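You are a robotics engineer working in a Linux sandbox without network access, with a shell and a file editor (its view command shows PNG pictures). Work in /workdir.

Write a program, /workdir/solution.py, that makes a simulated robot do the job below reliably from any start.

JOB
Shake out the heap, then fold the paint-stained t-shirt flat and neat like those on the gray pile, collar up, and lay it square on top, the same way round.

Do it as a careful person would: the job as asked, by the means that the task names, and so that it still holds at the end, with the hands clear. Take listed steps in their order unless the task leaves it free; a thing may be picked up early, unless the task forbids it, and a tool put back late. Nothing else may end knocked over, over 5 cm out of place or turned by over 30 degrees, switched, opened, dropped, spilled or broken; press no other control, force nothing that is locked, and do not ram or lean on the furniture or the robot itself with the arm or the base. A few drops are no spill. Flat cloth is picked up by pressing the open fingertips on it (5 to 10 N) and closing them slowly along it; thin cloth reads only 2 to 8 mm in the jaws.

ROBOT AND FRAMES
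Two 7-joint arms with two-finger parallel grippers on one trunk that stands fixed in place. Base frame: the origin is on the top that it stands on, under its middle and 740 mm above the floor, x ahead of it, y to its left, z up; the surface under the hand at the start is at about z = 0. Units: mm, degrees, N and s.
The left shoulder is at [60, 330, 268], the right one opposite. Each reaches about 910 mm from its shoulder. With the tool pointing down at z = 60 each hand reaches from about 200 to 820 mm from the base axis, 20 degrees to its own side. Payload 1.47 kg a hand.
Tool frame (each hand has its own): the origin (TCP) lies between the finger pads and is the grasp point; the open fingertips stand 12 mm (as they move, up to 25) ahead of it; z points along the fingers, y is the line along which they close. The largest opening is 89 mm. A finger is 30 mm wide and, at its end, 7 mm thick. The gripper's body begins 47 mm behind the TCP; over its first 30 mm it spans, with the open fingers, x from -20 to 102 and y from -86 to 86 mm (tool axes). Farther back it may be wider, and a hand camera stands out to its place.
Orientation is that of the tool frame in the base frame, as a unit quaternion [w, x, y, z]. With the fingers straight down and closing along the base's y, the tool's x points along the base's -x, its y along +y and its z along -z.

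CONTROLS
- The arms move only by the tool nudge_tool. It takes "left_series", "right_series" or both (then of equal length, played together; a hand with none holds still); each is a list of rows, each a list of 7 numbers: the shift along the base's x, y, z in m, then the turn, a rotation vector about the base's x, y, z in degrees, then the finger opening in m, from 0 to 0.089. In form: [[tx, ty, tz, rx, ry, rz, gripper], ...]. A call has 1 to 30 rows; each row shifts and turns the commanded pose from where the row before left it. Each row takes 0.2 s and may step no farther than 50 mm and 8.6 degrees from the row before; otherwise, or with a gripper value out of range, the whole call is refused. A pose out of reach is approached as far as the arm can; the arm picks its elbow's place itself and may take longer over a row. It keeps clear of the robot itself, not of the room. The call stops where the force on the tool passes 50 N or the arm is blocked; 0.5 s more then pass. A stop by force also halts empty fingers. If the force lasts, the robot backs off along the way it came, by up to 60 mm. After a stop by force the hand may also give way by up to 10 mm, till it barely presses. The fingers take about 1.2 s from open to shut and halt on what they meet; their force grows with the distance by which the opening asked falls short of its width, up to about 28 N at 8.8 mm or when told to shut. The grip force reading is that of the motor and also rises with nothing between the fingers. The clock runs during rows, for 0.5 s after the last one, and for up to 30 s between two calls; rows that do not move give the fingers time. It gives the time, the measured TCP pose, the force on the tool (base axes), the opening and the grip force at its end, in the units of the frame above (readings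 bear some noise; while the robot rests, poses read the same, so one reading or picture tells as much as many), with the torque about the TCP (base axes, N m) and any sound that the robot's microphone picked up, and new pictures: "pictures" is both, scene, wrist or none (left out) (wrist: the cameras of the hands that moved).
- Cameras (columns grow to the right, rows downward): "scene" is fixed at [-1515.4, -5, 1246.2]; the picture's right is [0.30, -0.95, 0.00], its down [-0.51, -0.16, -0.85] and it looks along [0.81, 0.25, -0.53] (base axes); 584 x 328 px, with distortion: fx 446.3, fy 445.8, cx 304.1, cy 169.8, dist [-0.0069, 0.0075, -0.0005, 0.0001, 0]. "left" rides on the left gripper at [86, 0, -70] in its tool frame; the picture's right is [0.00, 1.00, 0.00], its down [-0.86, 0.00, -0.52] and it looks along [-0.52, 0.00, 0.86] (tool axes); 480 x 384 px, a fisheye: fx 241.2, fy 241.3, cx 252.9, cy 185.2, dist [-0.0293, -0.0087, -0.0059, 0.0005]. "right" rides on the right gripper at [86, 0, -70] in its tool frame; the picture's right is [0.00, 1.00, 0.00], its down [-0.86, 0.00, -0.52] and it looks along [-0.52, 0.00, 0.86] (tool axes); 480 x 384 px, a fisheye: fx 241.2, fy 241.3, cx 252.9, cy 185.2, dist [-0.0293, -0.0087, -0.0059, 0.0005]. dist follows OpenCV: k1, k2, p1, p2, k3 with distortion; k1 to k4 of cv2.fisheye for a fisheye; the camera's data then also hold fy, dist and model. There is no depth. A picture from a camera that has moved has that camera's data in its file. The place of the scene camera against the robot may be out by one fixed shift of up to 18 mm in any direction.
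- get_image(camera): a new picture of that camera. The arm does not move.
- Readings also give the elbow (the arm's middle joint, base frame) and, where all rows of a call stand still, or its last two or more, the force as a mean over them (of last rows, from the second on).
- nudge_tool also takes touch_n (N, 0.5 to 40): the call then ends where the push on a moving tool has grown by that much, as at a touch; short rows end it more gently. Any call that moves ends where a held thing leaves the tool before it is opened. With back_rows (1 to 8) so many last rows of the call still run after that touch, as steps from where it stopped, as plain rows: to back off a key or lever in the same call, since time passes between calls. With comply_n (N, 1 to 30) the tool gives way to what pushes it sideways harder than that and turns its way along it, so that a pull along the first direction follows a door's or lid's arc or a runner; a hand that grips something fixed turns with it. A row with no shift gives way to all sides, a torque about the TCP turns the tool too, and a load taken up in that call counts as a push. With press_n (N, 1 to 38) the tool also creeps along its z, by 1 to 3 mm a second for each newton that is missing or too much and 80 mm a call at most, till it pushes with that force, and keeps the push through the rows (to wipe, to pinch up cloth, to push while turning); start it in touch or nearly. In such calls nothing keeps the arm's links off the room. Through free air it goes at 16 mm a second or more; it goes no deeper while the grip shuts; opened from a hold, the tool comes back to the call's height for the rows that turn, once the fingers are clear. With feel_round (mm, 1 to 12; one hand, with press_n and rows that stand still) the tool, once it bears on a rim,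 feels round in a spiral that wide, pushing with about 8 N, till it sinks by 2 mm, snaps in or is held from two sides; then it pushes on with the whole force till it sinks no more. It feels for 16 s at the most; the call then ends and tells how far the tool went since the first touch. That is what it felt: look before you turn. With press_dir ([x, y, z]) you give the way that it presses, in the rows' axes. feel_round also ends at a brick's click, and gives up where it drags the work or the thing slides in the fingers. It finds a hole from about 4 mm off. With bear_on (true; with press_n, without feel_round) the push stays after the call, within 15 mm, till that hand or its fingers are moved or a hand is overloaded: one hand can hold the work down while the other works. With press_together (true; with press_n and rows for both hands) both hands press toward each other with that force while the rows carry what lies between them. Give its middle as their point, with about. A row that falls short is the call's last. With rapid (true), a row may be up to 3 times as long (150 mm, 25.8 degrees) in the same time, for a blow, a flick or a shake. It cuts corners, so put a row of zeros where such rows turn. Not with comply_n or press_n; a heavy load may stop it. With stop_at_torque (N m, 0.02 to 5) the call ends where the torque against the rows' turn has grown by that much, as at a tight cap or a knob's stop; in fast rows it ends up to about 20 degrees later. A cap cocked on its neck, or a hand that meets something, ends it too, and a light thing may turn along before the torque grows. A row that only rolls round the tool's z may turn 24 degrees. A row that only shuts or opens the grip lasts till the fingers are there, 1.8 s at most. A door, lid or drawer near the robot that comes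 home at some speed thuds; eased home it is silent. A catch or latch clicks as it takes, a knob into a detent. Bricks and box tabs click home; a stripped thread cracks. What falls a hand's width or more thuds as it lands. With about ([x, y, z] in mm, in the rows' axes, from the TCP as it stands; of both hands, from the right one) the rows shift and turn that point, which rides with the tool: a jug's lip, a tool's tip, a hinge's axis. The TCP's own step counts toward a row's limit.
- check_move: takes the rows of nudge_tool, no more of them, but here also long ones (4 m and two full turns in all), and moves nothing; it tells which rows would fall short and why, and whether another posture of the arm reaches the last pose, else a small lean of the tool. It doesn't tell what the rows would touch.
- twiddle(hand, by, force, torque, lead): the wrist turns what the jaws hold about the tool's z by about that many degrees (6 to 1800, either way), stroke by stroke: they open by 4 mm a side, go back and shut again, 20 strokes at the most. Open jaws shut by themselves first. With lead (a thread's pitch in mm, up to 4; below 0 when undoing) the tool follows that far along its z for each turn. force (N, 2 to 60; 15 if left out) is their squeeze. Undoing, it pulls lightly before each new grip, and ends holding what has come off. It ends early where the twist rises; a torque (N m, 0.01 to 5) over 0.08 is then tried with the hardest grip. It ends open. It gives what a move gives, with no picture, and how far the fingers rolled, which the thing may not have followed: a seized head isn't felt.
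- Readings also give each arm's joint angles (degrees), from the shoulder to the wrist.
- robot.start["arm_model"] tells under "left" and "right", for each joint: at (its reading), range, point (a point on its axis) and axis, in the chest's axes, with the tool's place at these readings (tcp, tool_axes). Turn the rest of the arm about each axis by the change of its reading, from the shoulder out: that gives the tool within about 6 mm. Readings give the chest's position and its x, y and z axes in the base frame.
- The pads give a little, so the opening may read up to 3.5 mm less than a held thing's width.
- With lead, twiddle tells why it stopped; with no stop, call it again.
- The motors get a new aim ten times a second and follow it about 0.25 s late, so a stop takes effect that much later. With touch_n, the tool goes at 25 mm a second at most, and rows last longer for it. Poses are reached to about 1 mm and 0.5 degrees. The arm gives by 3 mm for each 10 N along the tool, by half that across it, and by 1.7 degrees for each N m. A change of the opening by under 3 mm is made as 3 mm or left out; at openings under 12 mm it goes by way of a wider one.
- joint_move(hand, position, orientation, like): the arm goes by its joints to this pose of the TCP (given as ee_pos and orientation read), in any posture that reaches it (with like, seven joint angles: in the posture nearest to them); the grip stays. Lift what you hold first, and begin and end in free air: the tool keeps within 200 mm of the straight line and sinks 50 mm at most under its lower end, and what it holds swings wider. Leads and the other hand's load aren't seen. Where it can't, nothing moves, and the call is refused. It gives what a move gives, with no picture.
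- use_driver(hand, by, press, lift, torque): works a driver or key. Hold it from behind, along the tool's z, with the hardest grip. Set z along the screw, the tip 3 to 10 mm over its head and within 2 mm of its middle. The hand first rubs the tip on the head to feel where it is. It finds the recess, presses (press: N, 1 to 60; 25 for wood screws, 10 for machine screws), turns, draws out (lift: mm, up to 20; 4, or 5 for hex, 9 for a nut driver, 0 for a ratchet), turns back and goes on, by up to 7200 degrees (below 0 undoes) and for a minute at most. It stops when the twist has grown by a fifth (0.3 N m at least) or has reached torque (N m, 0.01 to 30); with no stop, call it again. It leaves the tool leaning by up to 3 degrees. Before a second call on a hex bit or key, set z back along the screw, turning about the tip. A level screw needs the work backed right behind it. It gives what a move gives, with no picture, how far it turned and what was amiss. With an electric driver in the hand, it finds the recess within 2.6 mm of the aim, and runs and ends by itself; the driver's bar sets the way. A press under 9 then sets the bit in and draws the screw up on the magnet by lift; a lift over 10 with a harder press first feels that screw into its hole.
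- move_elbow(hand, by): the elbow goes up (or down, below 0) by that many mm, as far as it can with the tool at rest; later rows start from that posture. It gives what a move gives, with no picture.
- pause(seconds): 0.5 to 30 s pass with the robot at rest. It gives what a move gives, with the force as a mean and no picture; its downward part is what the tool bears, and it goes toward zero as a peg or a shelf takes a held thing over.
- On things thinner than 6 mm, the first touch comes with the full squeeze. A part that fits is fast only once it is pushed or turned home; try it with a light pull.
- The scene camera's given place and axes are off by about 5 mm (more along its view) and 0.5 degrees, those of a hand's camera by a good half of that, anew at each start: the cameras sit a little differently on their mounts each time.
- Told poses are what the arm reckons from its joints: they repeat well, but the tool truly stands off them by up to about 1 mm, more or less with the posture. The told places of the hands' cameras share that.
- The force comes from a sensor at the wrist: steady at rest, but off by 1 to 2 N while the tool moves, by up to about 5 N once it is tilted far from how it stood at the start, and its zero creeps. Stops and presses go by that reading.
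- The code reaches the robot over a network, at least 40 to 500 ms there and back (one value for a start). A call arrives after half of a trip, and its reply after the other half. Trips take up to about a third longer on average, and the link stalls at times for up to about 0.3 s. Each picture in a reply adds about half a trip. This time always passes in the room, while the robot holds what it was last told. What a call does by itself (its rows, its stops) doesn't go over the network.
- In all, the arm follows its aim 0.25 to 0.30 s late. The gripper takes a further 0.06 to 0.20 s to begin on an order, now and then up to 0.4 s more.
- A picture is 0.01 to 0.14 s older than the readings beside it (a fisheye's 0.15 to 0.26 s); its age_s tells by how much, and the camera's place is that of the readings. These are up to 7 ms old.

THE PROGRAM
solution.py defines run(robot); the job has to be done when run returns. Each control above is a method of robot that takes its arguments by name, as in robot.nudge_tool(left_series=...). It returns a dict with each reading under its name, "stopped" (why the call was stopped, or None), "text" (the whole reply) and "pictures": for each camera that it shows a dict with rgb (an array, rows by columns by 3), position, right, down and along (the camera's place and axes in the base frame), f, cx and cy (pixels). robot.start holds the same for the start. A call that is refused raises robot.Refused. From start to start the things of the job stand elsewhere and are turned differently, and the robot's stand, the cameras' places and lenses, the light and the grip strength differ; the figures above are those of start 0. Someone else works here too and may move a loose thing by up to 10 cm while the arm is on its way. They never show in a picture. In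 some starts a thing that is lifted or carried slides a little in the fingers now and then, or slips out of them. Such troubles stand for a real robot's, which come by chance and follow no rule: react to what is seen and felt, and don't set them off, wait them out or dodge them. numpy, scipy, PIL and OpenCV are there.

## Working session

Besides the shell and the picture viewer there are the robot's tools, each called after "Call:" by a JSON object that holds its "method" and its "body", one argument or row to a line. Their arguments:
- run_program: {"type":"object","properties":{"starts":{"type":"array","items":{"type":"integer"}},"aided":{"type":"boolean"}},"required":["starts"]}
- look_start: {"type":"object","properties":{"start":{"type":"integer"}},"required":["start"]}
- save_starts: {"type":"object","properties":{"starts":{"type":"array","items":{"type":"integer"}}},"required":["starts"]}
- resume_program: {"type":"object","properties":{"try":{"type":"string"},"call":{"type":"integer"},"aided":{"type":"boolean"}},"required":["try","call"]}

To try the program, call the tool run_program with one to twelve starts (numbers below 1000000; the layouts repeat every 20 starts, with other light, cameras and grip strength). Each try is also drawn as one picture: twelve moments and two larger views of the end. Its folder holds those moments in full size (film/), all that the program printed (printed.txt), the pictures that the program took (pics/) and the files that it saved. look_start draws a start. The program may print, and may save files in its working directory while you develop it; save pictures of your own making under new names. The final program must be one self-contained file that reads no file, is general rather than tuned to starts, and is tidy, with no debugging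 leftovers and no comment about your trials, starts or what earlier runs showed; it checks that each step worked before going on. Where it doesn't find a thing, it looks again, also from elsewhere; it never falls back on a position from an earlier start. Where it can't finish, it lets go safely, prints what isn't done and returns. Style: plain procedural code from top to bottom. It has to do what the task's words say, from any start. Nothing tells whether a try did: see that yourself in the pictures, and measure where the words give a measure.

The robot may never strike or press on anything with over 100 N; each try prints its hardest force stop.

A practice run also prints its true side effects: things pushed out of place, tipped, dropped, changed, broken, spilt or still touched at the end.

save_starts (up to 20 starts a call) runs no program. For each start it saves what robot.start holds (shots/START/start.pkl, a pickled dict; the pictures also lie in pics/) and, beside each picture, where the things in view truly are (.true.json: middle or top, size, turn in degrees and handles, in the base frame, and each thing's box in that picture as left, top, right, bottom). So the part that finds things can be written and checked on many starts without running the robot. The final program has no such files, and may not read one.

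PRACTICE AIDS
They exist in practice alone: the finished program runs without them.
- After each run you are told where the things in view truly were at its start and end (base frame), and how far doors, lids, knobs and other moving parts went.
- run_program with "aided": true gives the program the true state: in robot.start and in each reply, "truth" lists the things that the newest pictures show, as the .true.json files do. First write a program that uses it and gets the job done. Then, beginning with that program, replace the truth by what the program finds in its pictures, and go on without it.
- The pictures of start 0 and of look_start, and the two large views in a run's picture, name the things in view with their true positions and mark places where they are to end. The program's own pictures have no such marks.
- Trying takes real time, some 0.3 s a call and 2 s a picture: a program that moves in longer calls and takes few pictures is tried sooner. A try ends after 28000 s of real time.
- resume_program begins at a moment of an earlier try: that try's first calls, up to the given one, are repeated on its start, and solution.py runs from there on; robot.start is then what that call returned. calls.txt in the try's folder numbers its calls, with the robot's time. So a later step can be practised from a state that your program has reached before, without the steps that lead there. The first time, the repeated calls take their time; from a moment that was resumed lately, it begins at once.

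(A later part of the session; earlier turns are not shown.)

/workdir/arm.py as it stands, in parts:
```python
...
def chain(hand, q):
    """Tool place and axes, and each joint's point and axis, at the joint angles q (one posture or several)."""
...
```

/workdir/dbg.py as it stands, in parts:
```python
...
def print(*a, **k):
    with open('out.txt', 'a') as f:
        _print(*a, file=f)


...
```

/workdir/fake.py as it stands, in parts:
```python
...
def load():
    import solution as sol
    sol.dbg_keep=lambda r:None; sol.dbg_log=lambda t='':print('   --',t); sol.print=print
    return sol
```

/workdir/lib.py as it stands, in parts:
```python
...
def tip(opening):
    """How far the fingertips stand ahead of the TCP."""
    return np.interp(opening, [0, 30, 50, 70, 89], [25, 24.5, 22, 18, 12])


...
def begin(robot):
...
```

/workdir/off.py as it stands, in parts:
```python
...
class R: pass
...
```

```bash
cd /workdir && python - <<'E'
import cv2,numpy as np
a=[cv2.resize(cv2.imread(f)[0:260,280:584],None,fx=2.6,fy=2.6,interpolation=cv2.INTER_CUBIC) for f in ('runs/023_start21/pics/131_scene.png','runs/023_start39/pics/070_scene.png')]
cv2.imwrite('v/m.png',np.hstack(a))
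E
python - <<'E'
import json,numpy as np,pickle,sys
sys.path.insert(0,'/workdir')
import os; os.chdir('/workdir')
import off; sol=off.sol; S=off.S
np.set_printoptions(precision=0,suppress=True,linewidth=200)
for st,calls in ((21,(95,)),(39,(54,)),(30,(50,66,79)),(28,(51,))):
    log=[json.loads(l) for l in open('runs/023_start%d/log.jsonl'%st)]
    r=off.R(); r.start=log[0]; sol.begin(r)
    for e in log:
        if e['call'] in calls:
            q=np.array(e['right_joint angles']); tcp,turn,pts,axes=sol.chain('right',q)
            print(st,q,'tcp',tcp,'wrist5,6,7',pts[4],pts[5],pts[6],'ax5',axes[4]*100,'ax6',axes[5]*100)
E
```

```text
21 [ -92.  -13.   78.  142.    4.   39. -108.] tcp [ 442. -459.  111.] wrist5,6,7 [ 374. -392.  351.] [ 374. -392.  351.] [ 445. -432.  258.] ax5 [ 59. -32. -74.] ax6 [ 29.  94. -18.]
39 [ -76.  -16.   61.  158.    6.   29. -106.] tcp [ 367. -460.   67.] wrist5,6,7 [ 304. -387.  307.] [ 304. -387.  307.] [ 372. -432.  214.] ax5 [ 43. -34. -84.] ax6 [ 35.  92. -19.]
30 [ -7.   8.  -7. 147. -17.  23. -88.] tcp [ 438. -437.   30.] wrist5,6,7 [ 359. -405.  273.] [ 359. -405.  273.] [ 436. -416.  178.] ax5 [ 41. -12. -91.] ax6 [ -2.  99. -14.]
30 [   0.   15.   -6.  136.    3.   28. -107.] tcp [ 495. -373.   28.] wrist5,6,7 [ 417. -362.  274.] [ 417. -362.  274.] [ 493. -373.  177.] ax5 [ 47.  -7. -88.] ax6 [14. 99.  0.]
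30 [  -0.   17.   -6.  133.    3.   30. -109.] tcp [ 508. -380.   28.] wrist5,6,7 [ 431. -368.  274.] [ 431. -368.  274.] [ 507. -379.  177.] ax5 [ 49.  -8. -87.] ax6 [15. 99. -0.]
28 [ -4.   6.  -7. 150.  -7.  23. -96.] tcp [ 427. -406.   27.] wrist5,6,7 [ 349. -385.  273.] [ 349. -385.  273.] [ 426. -397.  177.] ax5 [ 40.  -9. -91.] ax6 [  8. 100.  -6.]
```

View /workdir/v/m.png

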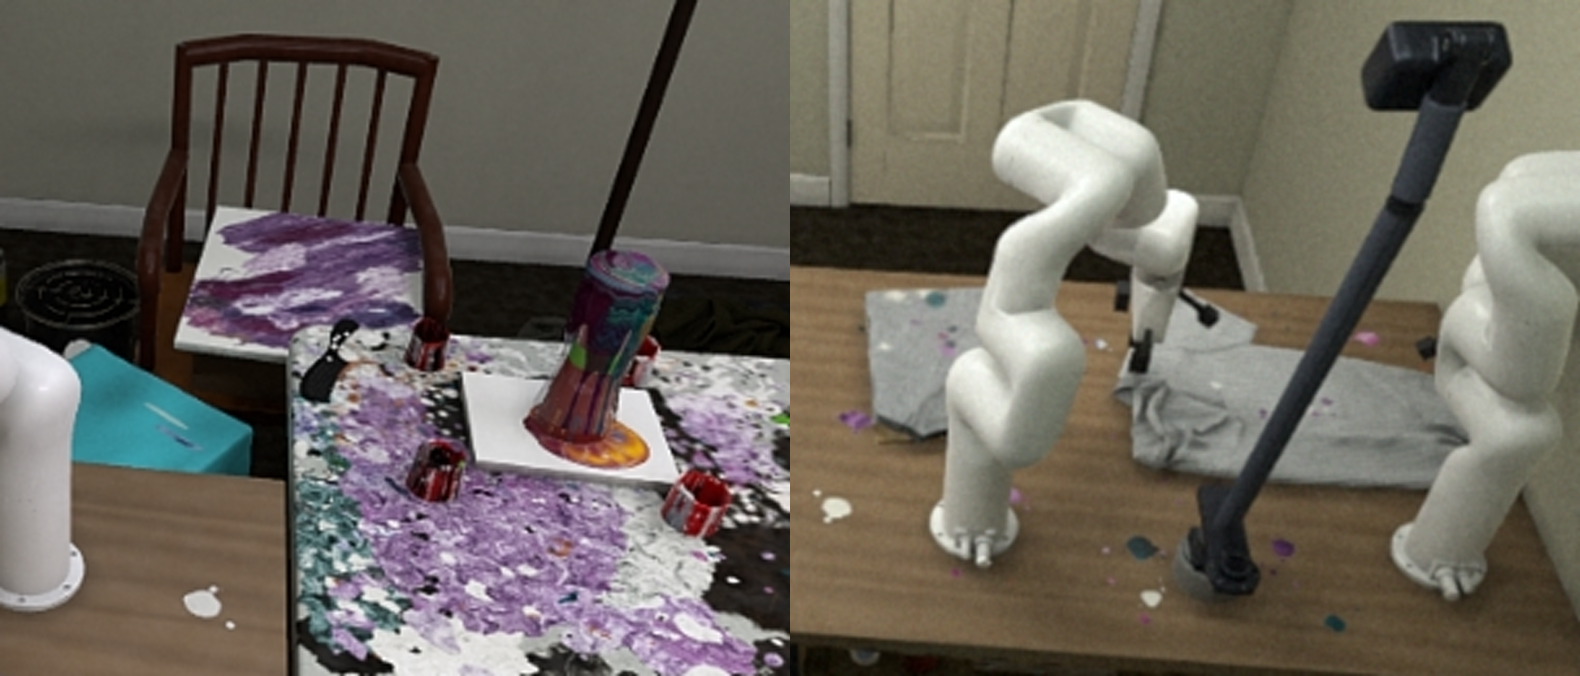

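```bash
cd /workdir && python - <<'E'
import cv2,numpy as np,glob,json
fs=sorted(glob.glob('runs/023_start*/pics/000_scene.png'))
ims=[]
for f in fs:
    im=cv2.resize(cv2.imread(f),(584,328)); cv2.putText(im,f[14:16],(4,20),0,0.7,(0,255,255),2); ims.append(im)
    print(f[14:16],json.load(open(f[:-4]+'.json'))['position'])
cv2.imwrite('v/m.png',np.vstack([np.hstack(ims[i:i+3]) for i in range(0,12,3)]))
E
```

```text
20 [-725.4, 59.8, 1011.2]
21 [938.8, 492.0, 925.2]
22 [1001.9, 667.7, 769.7]
23 [799.4, 224.2, 1086.2]
27 [871.1, 937.3, 807.5]
28 [933.7, 85.9, 846.2]
29 [1050.6, 545.1, 1316.6]
30 [914.1, 661.2, 907.1]
31 [-744.6, 236.4, 1061.0]
32 [1039.8, 586.6, 760.1]
33 [1022.5, 298.0, 767.6]
39 [-1063.1, 402.9, 1258.8]
```

View /workdir/v/m.png

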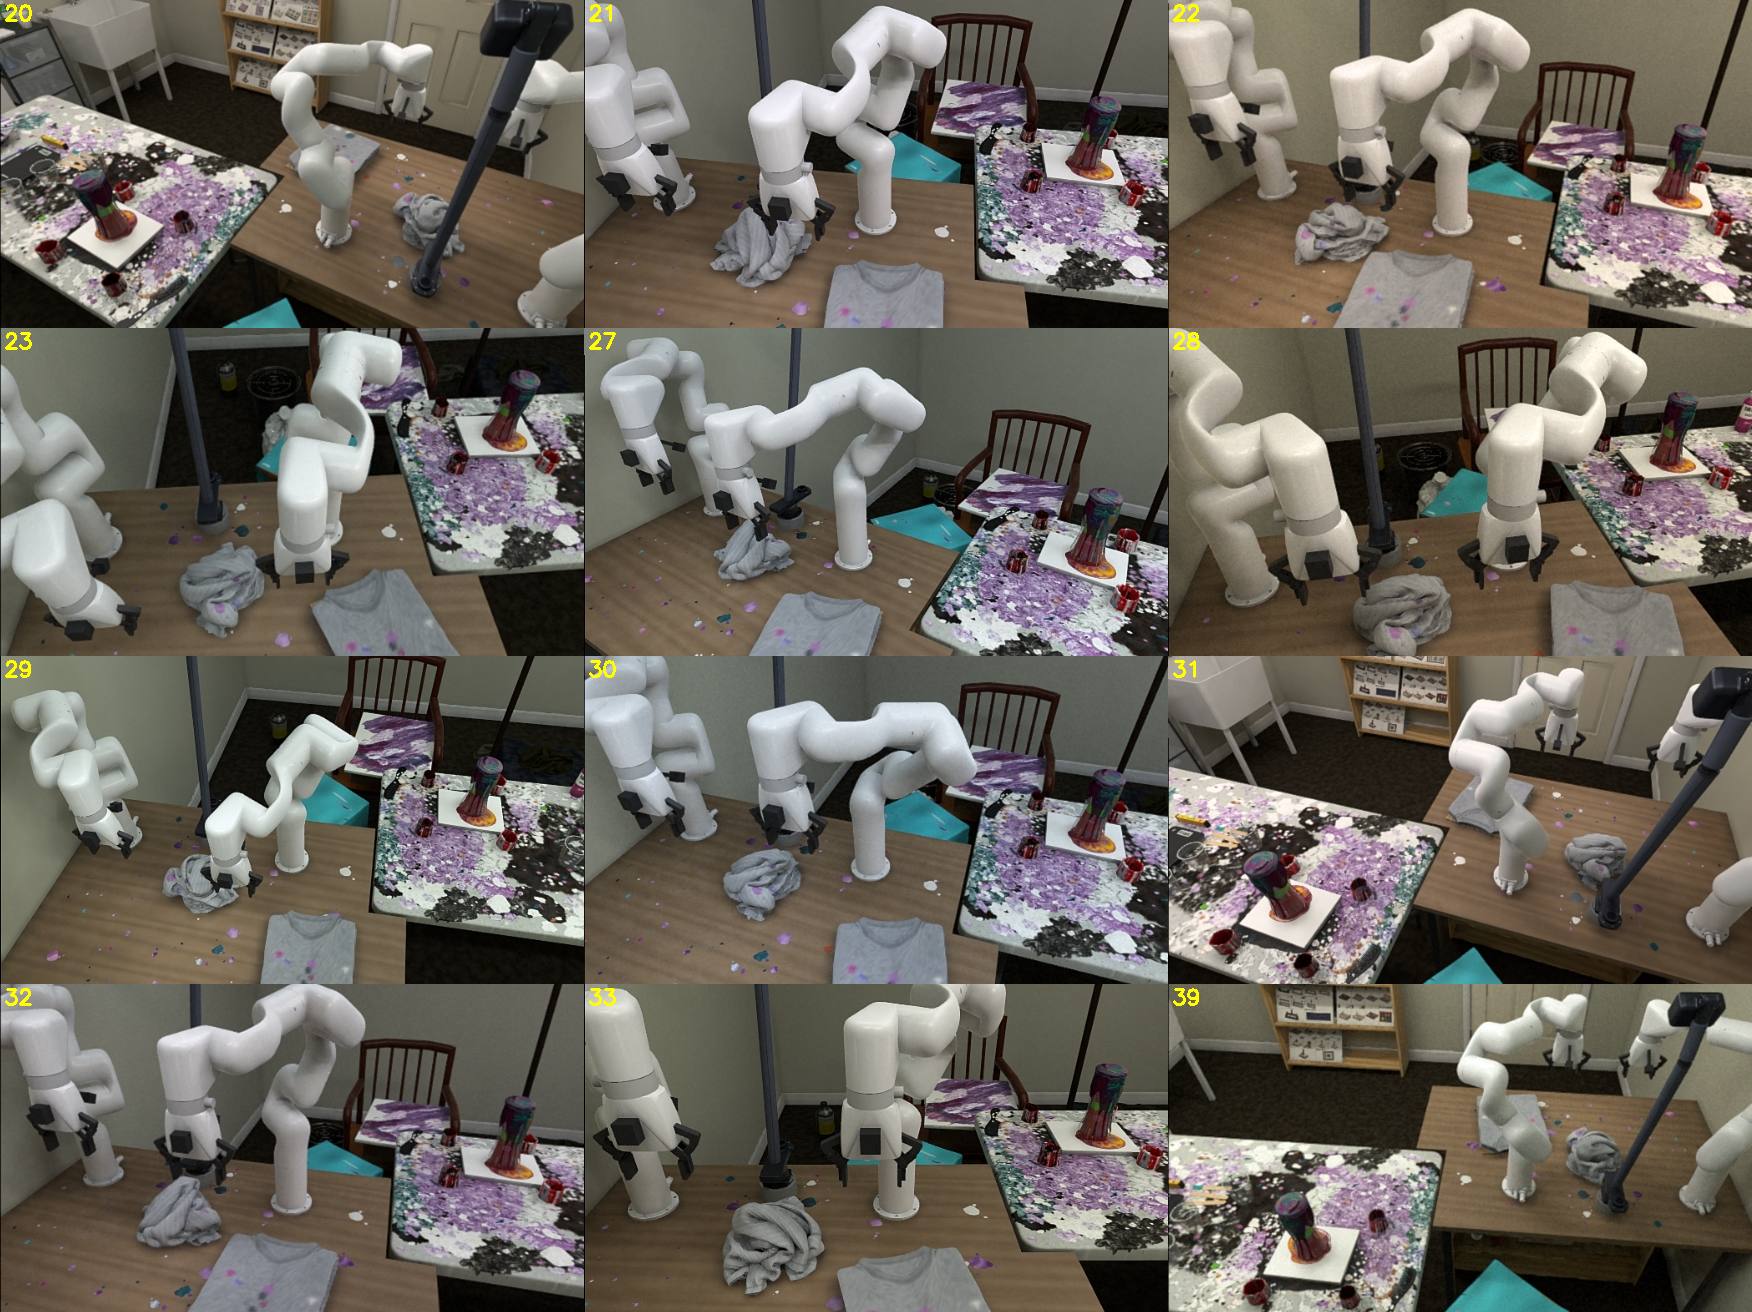

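```bash
cd /workdir && python - <<'E'
import cv2,numpy as np,glob,os
rows=[]
for st in (20,21,22,23,27,28,29,30,31,32,33,39):
    fs=sorted(glob.glob('runs/023_start%d/d*tip.png'%st))
    if st==29: fs=fs[3:]
    ims=[cv2.imread(f)[:,230:] for f in fs[:3]]
    for im,f in zip(ims,fs): cv2.putText(im,'%d %s'%(st,os.path.basename(f)[:4]),(4,16),0,0.5,(0,255,255),1)
    rows.append(np.hstack(ims[1:]))
im=np.vstack([np.hstack(rows[i:i+2]) for i in range(0,12,2)])
cv2.imwrite('v/m.png',im)
E
```

```text
(no output)
```

View /workdir/v/m.png

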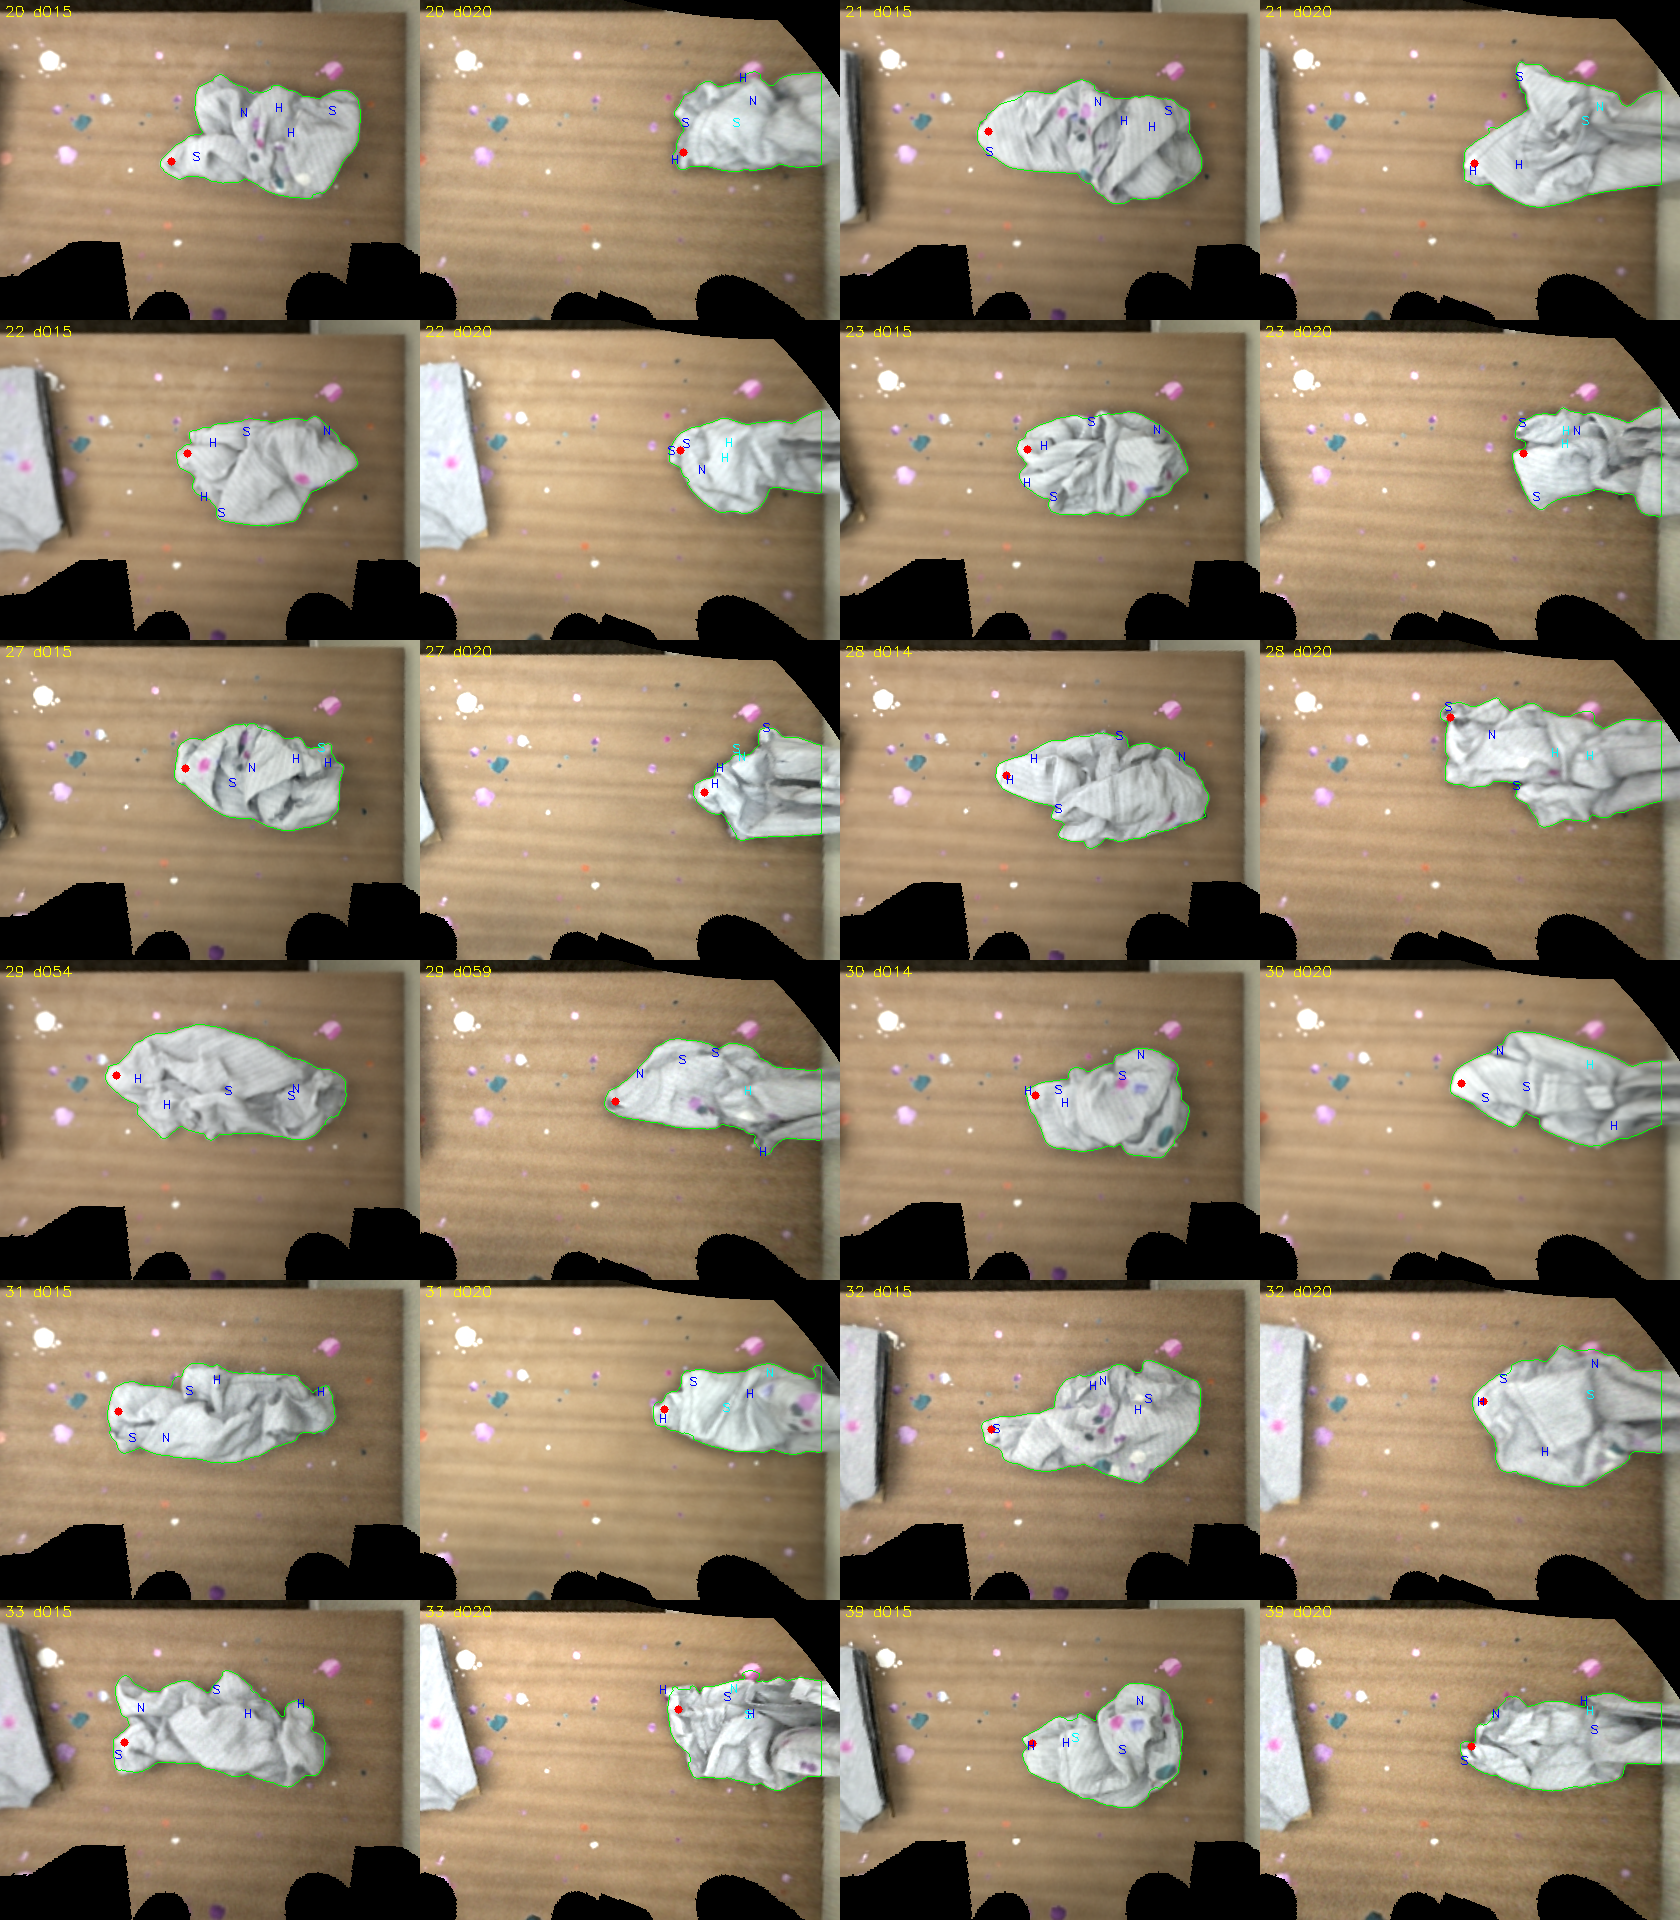

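```bash
cd /workdir && ls -d runs/01[5-9]* runs/02[0-2]*; for r in runs/01[5-9]* runs/02[0-2]*; do echo "== $r"; grep -E "waist|strip|truth|hanging|down #" $r/out.txt | tail -7 | cut -c1-330; done; python pv.py runs/019* runs/020* runs/021* runs/022*
```

```text
runs/015_start5
runs/016_start5
runs/017_start5
runs/018_start5
runs/019_start5
runs/020_start5
runs/021_start5
runs/022_start5
== runs/015_start5
   truth #31 [[633, -376, 590], [587, -351, 262], [564, 161, 144], [639, 164, 443], [604, 298, 500]] open 0.11 top 636.0 down
   truth #34 [[298, -408, 14], [608, -351, 2], [627, 193, 2], [346, 130, 11], [247, 242, 2]] open 0.75 top 36.0 up
   truth #45 [[594, -388, 277], [614, -383, 563], [631, 160, 454], [556, 122, 149], [603, 276, 483]] open 0.11 top 640.0 up
   truth #48 [[604, -384, 2], [325, -423, 20], [338, 129, 10], [634, 159, 1], [269, 233, 2]] open 0.77 top 35.0 down
   truth #55 [[451, -405, 10], [326, -422, 20], [341, 127, 9], [227, 64, 32], [273, 231, 3]] open 0.54 top 35.0 down
   strip [[-133.0, -137.0, -142.0, -145.0, -146.0, -144.0, -145.0, -144.0, -141.0], [144.0, 142.0, 141.0, 138.0, 137.0, 137.0, 136.0, 135.0, 132.0]] [[-21.0, 639.0], [-23.0, 644.0]] [[-120.0, 602.0], [111.0, 602.0]]
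   truth #62 [[426, -393, 10], [301, -380, 20], [404, 101, 136], [301, 98, 70], [396, 187, 162]] open 0.42 top 249.0 down
== runs/016_start5
   truth #1 [[604, -384, 2], [325, -423, 20], [338, 129, 10], [634, 159, 1], [269, 233, 2]] open 0.77 top 35.0 down
   truth #9 [[514, -407, 15], [389, -414, 20], [468, 124, 8], [397, 104, 28], [414, 236, 3]] open 0.56 top 35.0 down
   strip [[-149.0, -155.0, -160.0, -166.0, -170.0, -167.0, -169.0, -167.0, -164.0], [122.0, 135.0, 135.0, 133.0, 132.0, 134.0, 132.0, 137.0, 133.0]] [[31.0, 648.0], [-2.0, 645.0]] [[-147.0, 606.0], [113.0, 606.0]]
   strip [[-151.0, -157.0, -160.0, -164.0, -168.0, -165.0, -169.0, -169.0, -170.0], [120.0, 133.0, 135.0, 131.0, 132.0, 134.0, 134.0, 137.0, 135.0]] [[33.0, 642.0], [-2.0, 647.0]] [[-149.0, 604.0], [115.0, 604.0]]
   strip [[-151.0, -155.0, -160.0, -164.0, -168.0, -165.0, -167.0, -167.0, -168.0], [120.0, 133.0, 133.0, 133.0, 132.0, 136.0, 136.0, 139.0, 135.0]] [[25.0, 644.0], [-2.0, 651.0]] [[-147.0, 608.0], [116.0, 608.0]]
   truth #35 [[512, -401, 16], [386, -407, 20], [470, 135, 6], [402, 114, 28], [408, 239, 3]] open 0.56 top 34.0 down
== runs/017_start5
hanging #21 t=230.1 wall=517 | l [285, 586, 706] w=3.8 ff=28 F=[0.9, -1.6, 0.3] | r [301, 327, 706] w=3.5 ff=6 F=[-2.3, -0.6, 0.4]
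   truth #22 [[293, 386, 69], [278, 537, 76], [223, 521, 539], [294, 315, 511], [271, 445, 719]] open 0.07 top 744.0 up
hem down #23 t=234.8 wall=581 | l [586, 605, 324] w=3.5 ff=28 F=[0.4, -0.7, -0.3] | r [603, 346, 324] w=3.1 ff=6 F=[-1.5, 0.3, 0.5]
   truth #24 [[263, 370, 57], [280, 553, 53], [557, 511, 164], [610, 325, 129], [586, 465, 340]] open 0.31 top 363.0 down
top down #25 t=238.3 wall=646 | l [311, 587, 70] w=3.8 ff=28 F=[1.6, -0.7, 1.6] | r [327, 329, 70] w=3.5 ff=6 F=[0.2, 0.6, 0.5]
   truth #26 [[263, 369, 57], [279, 555, 50], [423, 562, 56], [526, 320, 69], [309, 456, 87]] open 0.29 top 111.0 down
   truth #29 [[263, 369, 58], [278, 555, 50], [423, 562, 57], [526, 319, 68], [295, 454, 64]] open 0.29 top 91.0 down
== runs/018_start5
hanging #23 t=231.4 wall=326 | l [304, 569, 709] w=4.9 ff=19 F=[1.1, -2.0, 0.7] | r [321, 347, 709] w=2.8 ff=28 F=[-2.3, -0.4, 0.7]
   truth #24 [[272, 312, 83], [303, 537, 103], [261, 561, 563], [284, 403, 527], [286, 424, 727]] open 0.08 top 750.0 up
hem down #25 t=236.9 wall=370 | l [594, 592, 315] w=4.9 ff=18 F=[0.6, -0.7, -0.3] | r [611, 369, 315] w=2.8 ff=28 F=[-1.5, 0.4, 0.5]
   truth #26 [[245, 360, 36], [300, 537, 55], [565, 580, 169], [557, 425, 136], [593, 450, 342]] open 0.31 top 360.0 down
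top down #27 t=239.4 wall=398 | l [328, 571, 68] w=4.9 ff=19 F=[0.4, 0.0, 0.6] | r [345, 348, 68] w=2.8 ff=28 F=[0.4, 0.6, 2.0]
   truth #28 [[245, 361, 35], [299, 538, 54], [436, 544, 57], [496, 405, 56], [337, 438, 93]] open 0.27 top 117.0 down
   truth #31 [[245, 361, 35], [299, 538, 52], [436, 543, 58], [496, 405, 55], [310, 433, 55]] open 0.28 top 109.0 down
== runs/019_start5
waist #34 t=261.2 wall=615 | l [555, -91, -1] w=6.6 ff=10 F=[0.4, 0.0, 6.2] | r [311, -106, -1] w=7.7 ff=19 F=[-0.6, 1.2, 12.1]
   truth #36 [[368, -93, 119], [531, 63, 120], [459, 4, 155], [404, -25, 194], [392, -15, 101]] open 0.09 top 449.0 up
hanging #37 t=270.5 wall=737 | l [239, 576, 423] w=4.5 ff=28 F=[0.5, -0.9, -0.5] | r [255, 332, 423] w=7.7 ff=18 F=[-0.3, 1.0, -0.1]
   truth #38 [[272, 356, 131], [263, 582, 119], [253, 495, 150], [250, 425, 205], [203, 407, 111]] open 0.09 top 457.0 up
   truth #40 [[284, 347, 50], [272, 599, 25], [255, 503, 49], [309, 426, 55], [231, 417, 2]] open 0.18 top 263.0 up
down #41 t=277.1 wall=826 | l [583, 598, 72] w=4.9 ff=28 F=[0.1, -1.1, 0.3] | r [599, 354, 72] w=7.3 ff=18 F=[-1.5, 1.5, 1.0]
   truth #42 [[336, 347, 59], [327, 604, 29], [323, 511, 57], [378, 433, 59], [277, 419, 50]] open 0.3 top 108.0 up
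== runs/020_start5
waist #11 t=261.2 wall=163 | l [514, -79, 1] w=4.9 ff=8 F=[0.5, -1.3, 5.7] | r [364, -90, 1] w=7.3 ff=26 F=[0.3, -0.9, 9.5]
   truth #13 [[407, -39, 105], [523, 76, 84], [451, 86, 139], [423, -10, 203], [369, 22, 125]] open 0.09 top 452.0 up
hanging #14 t=268.6 wall=237 | l [255, 529, 408] w=3.8 ff=7 F=[0.3, -1.6, -0.4] | r [265, 380, 408] w=6.6 ff=24 F=[-0.5, 1.6, 0.0]
   truth #15 [[292, 408, 94], [297, 571, 68], [251, 530, 117], [281, 440, 193], [201, 425, 113]] open 0.09 top 439.0 up
   truth #17 [[301, 399, 50], [299, 570, 50], [269, 537, 49], [316, 418, 71], [205, 437, 10]] open 0.17 top 263.0 up
down #18 t=274.2 wall=313 | l [564, 549, 72] w=4.5 ff=7 F=[-0.9, -2.4, 0.5] | r [554, 398, 72] w=6.6 ff=24 F=[-0.7, 2.6, 2.0]
   truth #19 [[319, 400, 75], [320, 579, 53], [306, 557, 49], [368, 426, 80], [264, 438, 62]] open 0.27 top 102.0 up
== runs/021_start5
waist #11 t=257.2 wall=289 | l [544, -76, -3] w=6.3 ff=20 F=[1.2, -1.7, 7.9] | r [333, -91, -3] w=6.6 ff=22 F=[-1.0, 1.3, 14.2]
   truth #13 [[372, -62, 107], [511, 73, 109], [442, 7, 186], [423, 1, 205], [388, 9, 120]] open 0.08 top 452.0 up
hanging #14 t=265.7 wall=406 | l [262, 561, 408] w=5.9 ff=18 F=[0.2, -0.7, -0.4] | r [276, 349, 408] w=6.3 ff=21 F=[-0.4, 1.7, -0.5]
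   truth #15 [[302, 374, 102], [279, 542, 93], [267, 459, 171], [251, 429, 199], [254, 416, 112]] open 0.08 top 441.0 up
   truth #17 [[310, 370, 49], [289, 553, 50], [327, 473, 66], [320, 435, 62], [262, 417, 50]] open 0.16 top 265.0 down
down #18 t=270.9 wall=477 | l [571, 581, 72] w=5.9 ff=18 F=[-0.4, -1.6, 0.6] | r [585, 369, 72] w=6.3 ff=21 F=[-2.0, 2.2, 1.0]
   truth #19 [[342, 362, 70], [303, 546, 50], [359, 476, 71], [372, 444, 72], [293, 410, 50]] open 0.25 top 105.0 down
== runs/022_start5
waist #33 t=256.2 wall=519 | l [523, -97, -3] w=7.3 ff=18 F=[-0.3, 0.5, 10.8] | r [339, -109, -3] w=7.3 ff=15 F=[-0.1, -1.8, 16.8]
   truth #35 [[383, -67, 116], [499, 40, 117], [372, -41, 195], [459, 15, 193], [410, 8, 102]] open 0.07 top 450.0 up
hanging #36 t=265.1 wall=685 | l [240, 546, 418] w=6.6 ff=17 F=[0.0, -1.0, -0.6] | r [252, 362, 418] w=6.6 ff=14 F=[-0.4, 1.3, -0.3]
   truth #37 [[245, 388, 120], [267, 530, 112], [230, 389, 193], [251, 475, 191], [202, 437, 103]] open 0.07 top 451.0 up
   truth #39 [[246, 382, 44], [263, 534, 50], [226, 394, 59], [250, 479, 58], [227, 451, 2]] open 0.14 top 250.0 up
down #40 t=270.2 wall=751 | l [564, 567, 72] w=6.6 ff=17 F=[-0.6, -1.4, 0.5] | r [576, 383, 72] w=6.6 ff=14 F=[-2.1, 1.7, 2.0]
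   truth #41 [[319, 390, 52], [329, 535, 58], [344, 406, 85], [352, 487, 61], [261, 445, 50]] open 0.25 top 107.0 down
```

View /workdir/v/m.png

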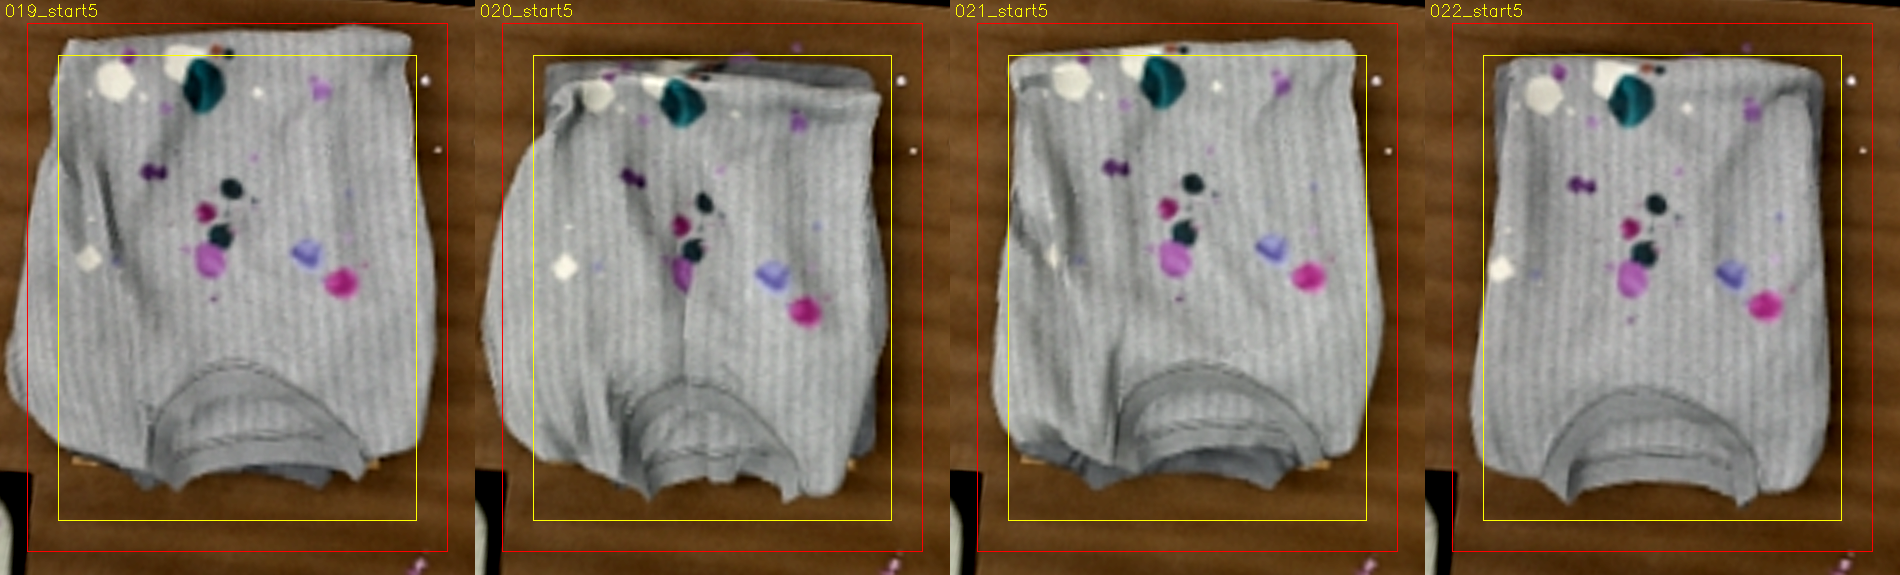

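```bash
cd /workdir && python - <<'E'
import json,glob,re,numpy as np
for d in sorted(glob.glob('runs/023_start*')):
    log=[json.loads(l) for l in open(d+'/log.jsonl')]
    out=open(d+'/out.txt').read()
    res=[]
    for m in re.finditer(r'^(pinched|side|waist) #(\d+)',out,re.M):
        c=int(m.group(2)); e=[x for x in log if x['call']==c][0]; p=[x for x in log if x['call']<c and 't' in x][-1]
        hs=[h for h in ('left','right') if e['pose'][h][2]<20]
        res.append('%.1f:'%(e['t']-p['t'])+'/'.join('%.1f,%.0f'%(e[h+'_gripper_width'],e[h+'_finger_force']) for h in hs))
    print(d[-2:],' '.join(res))
log=[json.loads(l) for l in open('runs/023_start28/log.jsonl')]
print([x for x in log if x['call']==15][0]['text'][-700:])
E
```

```text
20 10.9:8.5,14 11.1:8.7,4 6.5:7.1,22 6.1:11.3,26 6.8:3.9,23 6.3:6.0,17 10.7:7.6,5 15.5:7.6,3
21 6.4:9.7,27 10.8:7.2,6 7.1:4.4,28 11.2:8.0,5 10.8:7.2,5 10.8:7.6,4 6.2:4.0,28 15.2:6.5,3
22 11.0:8.2,28 5.7:7.0,18 5.9:6.6,23 6.2:6.6,22 6.8:7.0,17 15.1:4.3,24 15.7:2.7,28 5.8:3.9,24
23 6.7:7.6,25 11.1:8.8,6 11.0:8.4,6 6.2:4.0,28 6.4:4.3,28 6.1:4.0,28 7.3:3.6,23 15.2:6.0,4
27 7.1:14.0,22 6.5:10.1,25 7.2:7.2,17 6.9:3.6,24 6.6:3.2,19 10.9:7.9,4 6.7:4.0,19 12.3:3.6,19/8.5,4
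28 6.5:8.7,26 10.5:8.4,3 6.5:4.1,25 6.1:3.5,18 11.6:8.4,3/8.7,4 11.4:6.1,6/4.1,28 11.5:4.3,19/8.4,4 6.9:6.4,17/7.5,22 6.1:8.1,18
29 5.9:35.6,18 5.8:33.1,21 6.2:29.2,21 6.9:5.9,19 6.2:4.0,28 6.3:5.2,20 6.3:4.0,21 6.1:5.6,17 6.4:4.3,28 6.1:4.9,27 6.0:4.9,24
30 6.3:11.5,25 10.8:7.6,5 11.2:6.9,5 10.8:6.9,3 12.2:3.9,28/7.1,4 15.7:6.0,4/6.9,6 11.7:6.9,5/6.9,5 7.1:8.5,25/6.9,21
31 6.5:4.0,28 11.3:4.8,18 6.8:6.7,23 7.1:3.5,22 6.8:26.9,23 6.5:2.9,28 11.0:7.2,4 11.3:7.2,6 10.9:8.0,3
32 6.4:7.4,13 6.4:4.7,19 7.2:3.5,25 11.2:7.4,3 7.0:4.3,20 11.2:9.0,3 6.6:4.3,23 6.2:4.3,18
33 11.0:7.9,3 6.6:8.2,26 11.3:8.9,6 7.0:7.3,20 7.2:3.6,23 11.4:7.9,5 6.8:7.6,18 6.5:4.3,28
39 5.9:11.1,20 6.0:8.1,16 5.6:3.7,22 6.1:4.1,17 6.0:4.4,14 6.4:5.2,14 6.0:3.3,22 10.5:3.3,13 5.8:5.2,15 5.9:0.0,18
 -0.13]
left_wrist_torque: [0.0, 0.02, 0.0]
left_gripper_width: 59.7
left_finger_force: 0.1
left_joint angles: [8.0, -16.8, -5.8, 87.9, -1.7, 109.1, 1.6]
left_elbow: [26.2, 340.1, 563.7]
right_ee_pos: [431.6, -11.6, 29.2]
right_orientation: [0.001, 0.9, 0.437, 0.004]
right_wrist_force: [0.8, 0.4, 5.5]
right_mean force: [0.71, 0.4, 5.47]
right_wrist_torque: [-0.07, 0.01, 0.02]
right_gripper_width: 8.4
right_finger_force: 3.3
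right_joint angles: [24.9, 23.1, 15.6, 124.3, -11.4, 33.5, -3.0]
right_elbow: [201.0, -248.9, 518.0]
right joints allow a turn about the tool's z of: [230.0, -200.0]
chest position: [-0.1, -0.0, 267.9]
chest axes: [[1.0, 0.0, 0.0001], [0.0, 1.0, 0.0], [-0.0001, 0.0, 1.0]]
```

```bash
cd /workdir && python - <<'E'
import cv2,numpy as np,glob,os
ims=[]
for st in (20,21,22,23,27,28,29,30,32,33,39):
    for f in sorted(glob.glob('runs/023_start%d/d*laid.png'%st)):
        im=cv2.resize(cv2.imread(f)[:,170:],None,fx=.66,fy=.66,interpolation=cv2.INTER_AREA)
        cv2.putText(im,'%d %s'%(st,os.path.basename(f)[:4]),(4,16),0,0.5,(0,255,255),1); ims.append(im)
print(len(ims))
while len(ims)%6: ims.append(ims[0]*0)
cv2.imwrite('v/m.png',np.vstack([np.hstack(ims[i:i+6]) for i in range(0,len(ims),6)]))
E
```

```text
43
```

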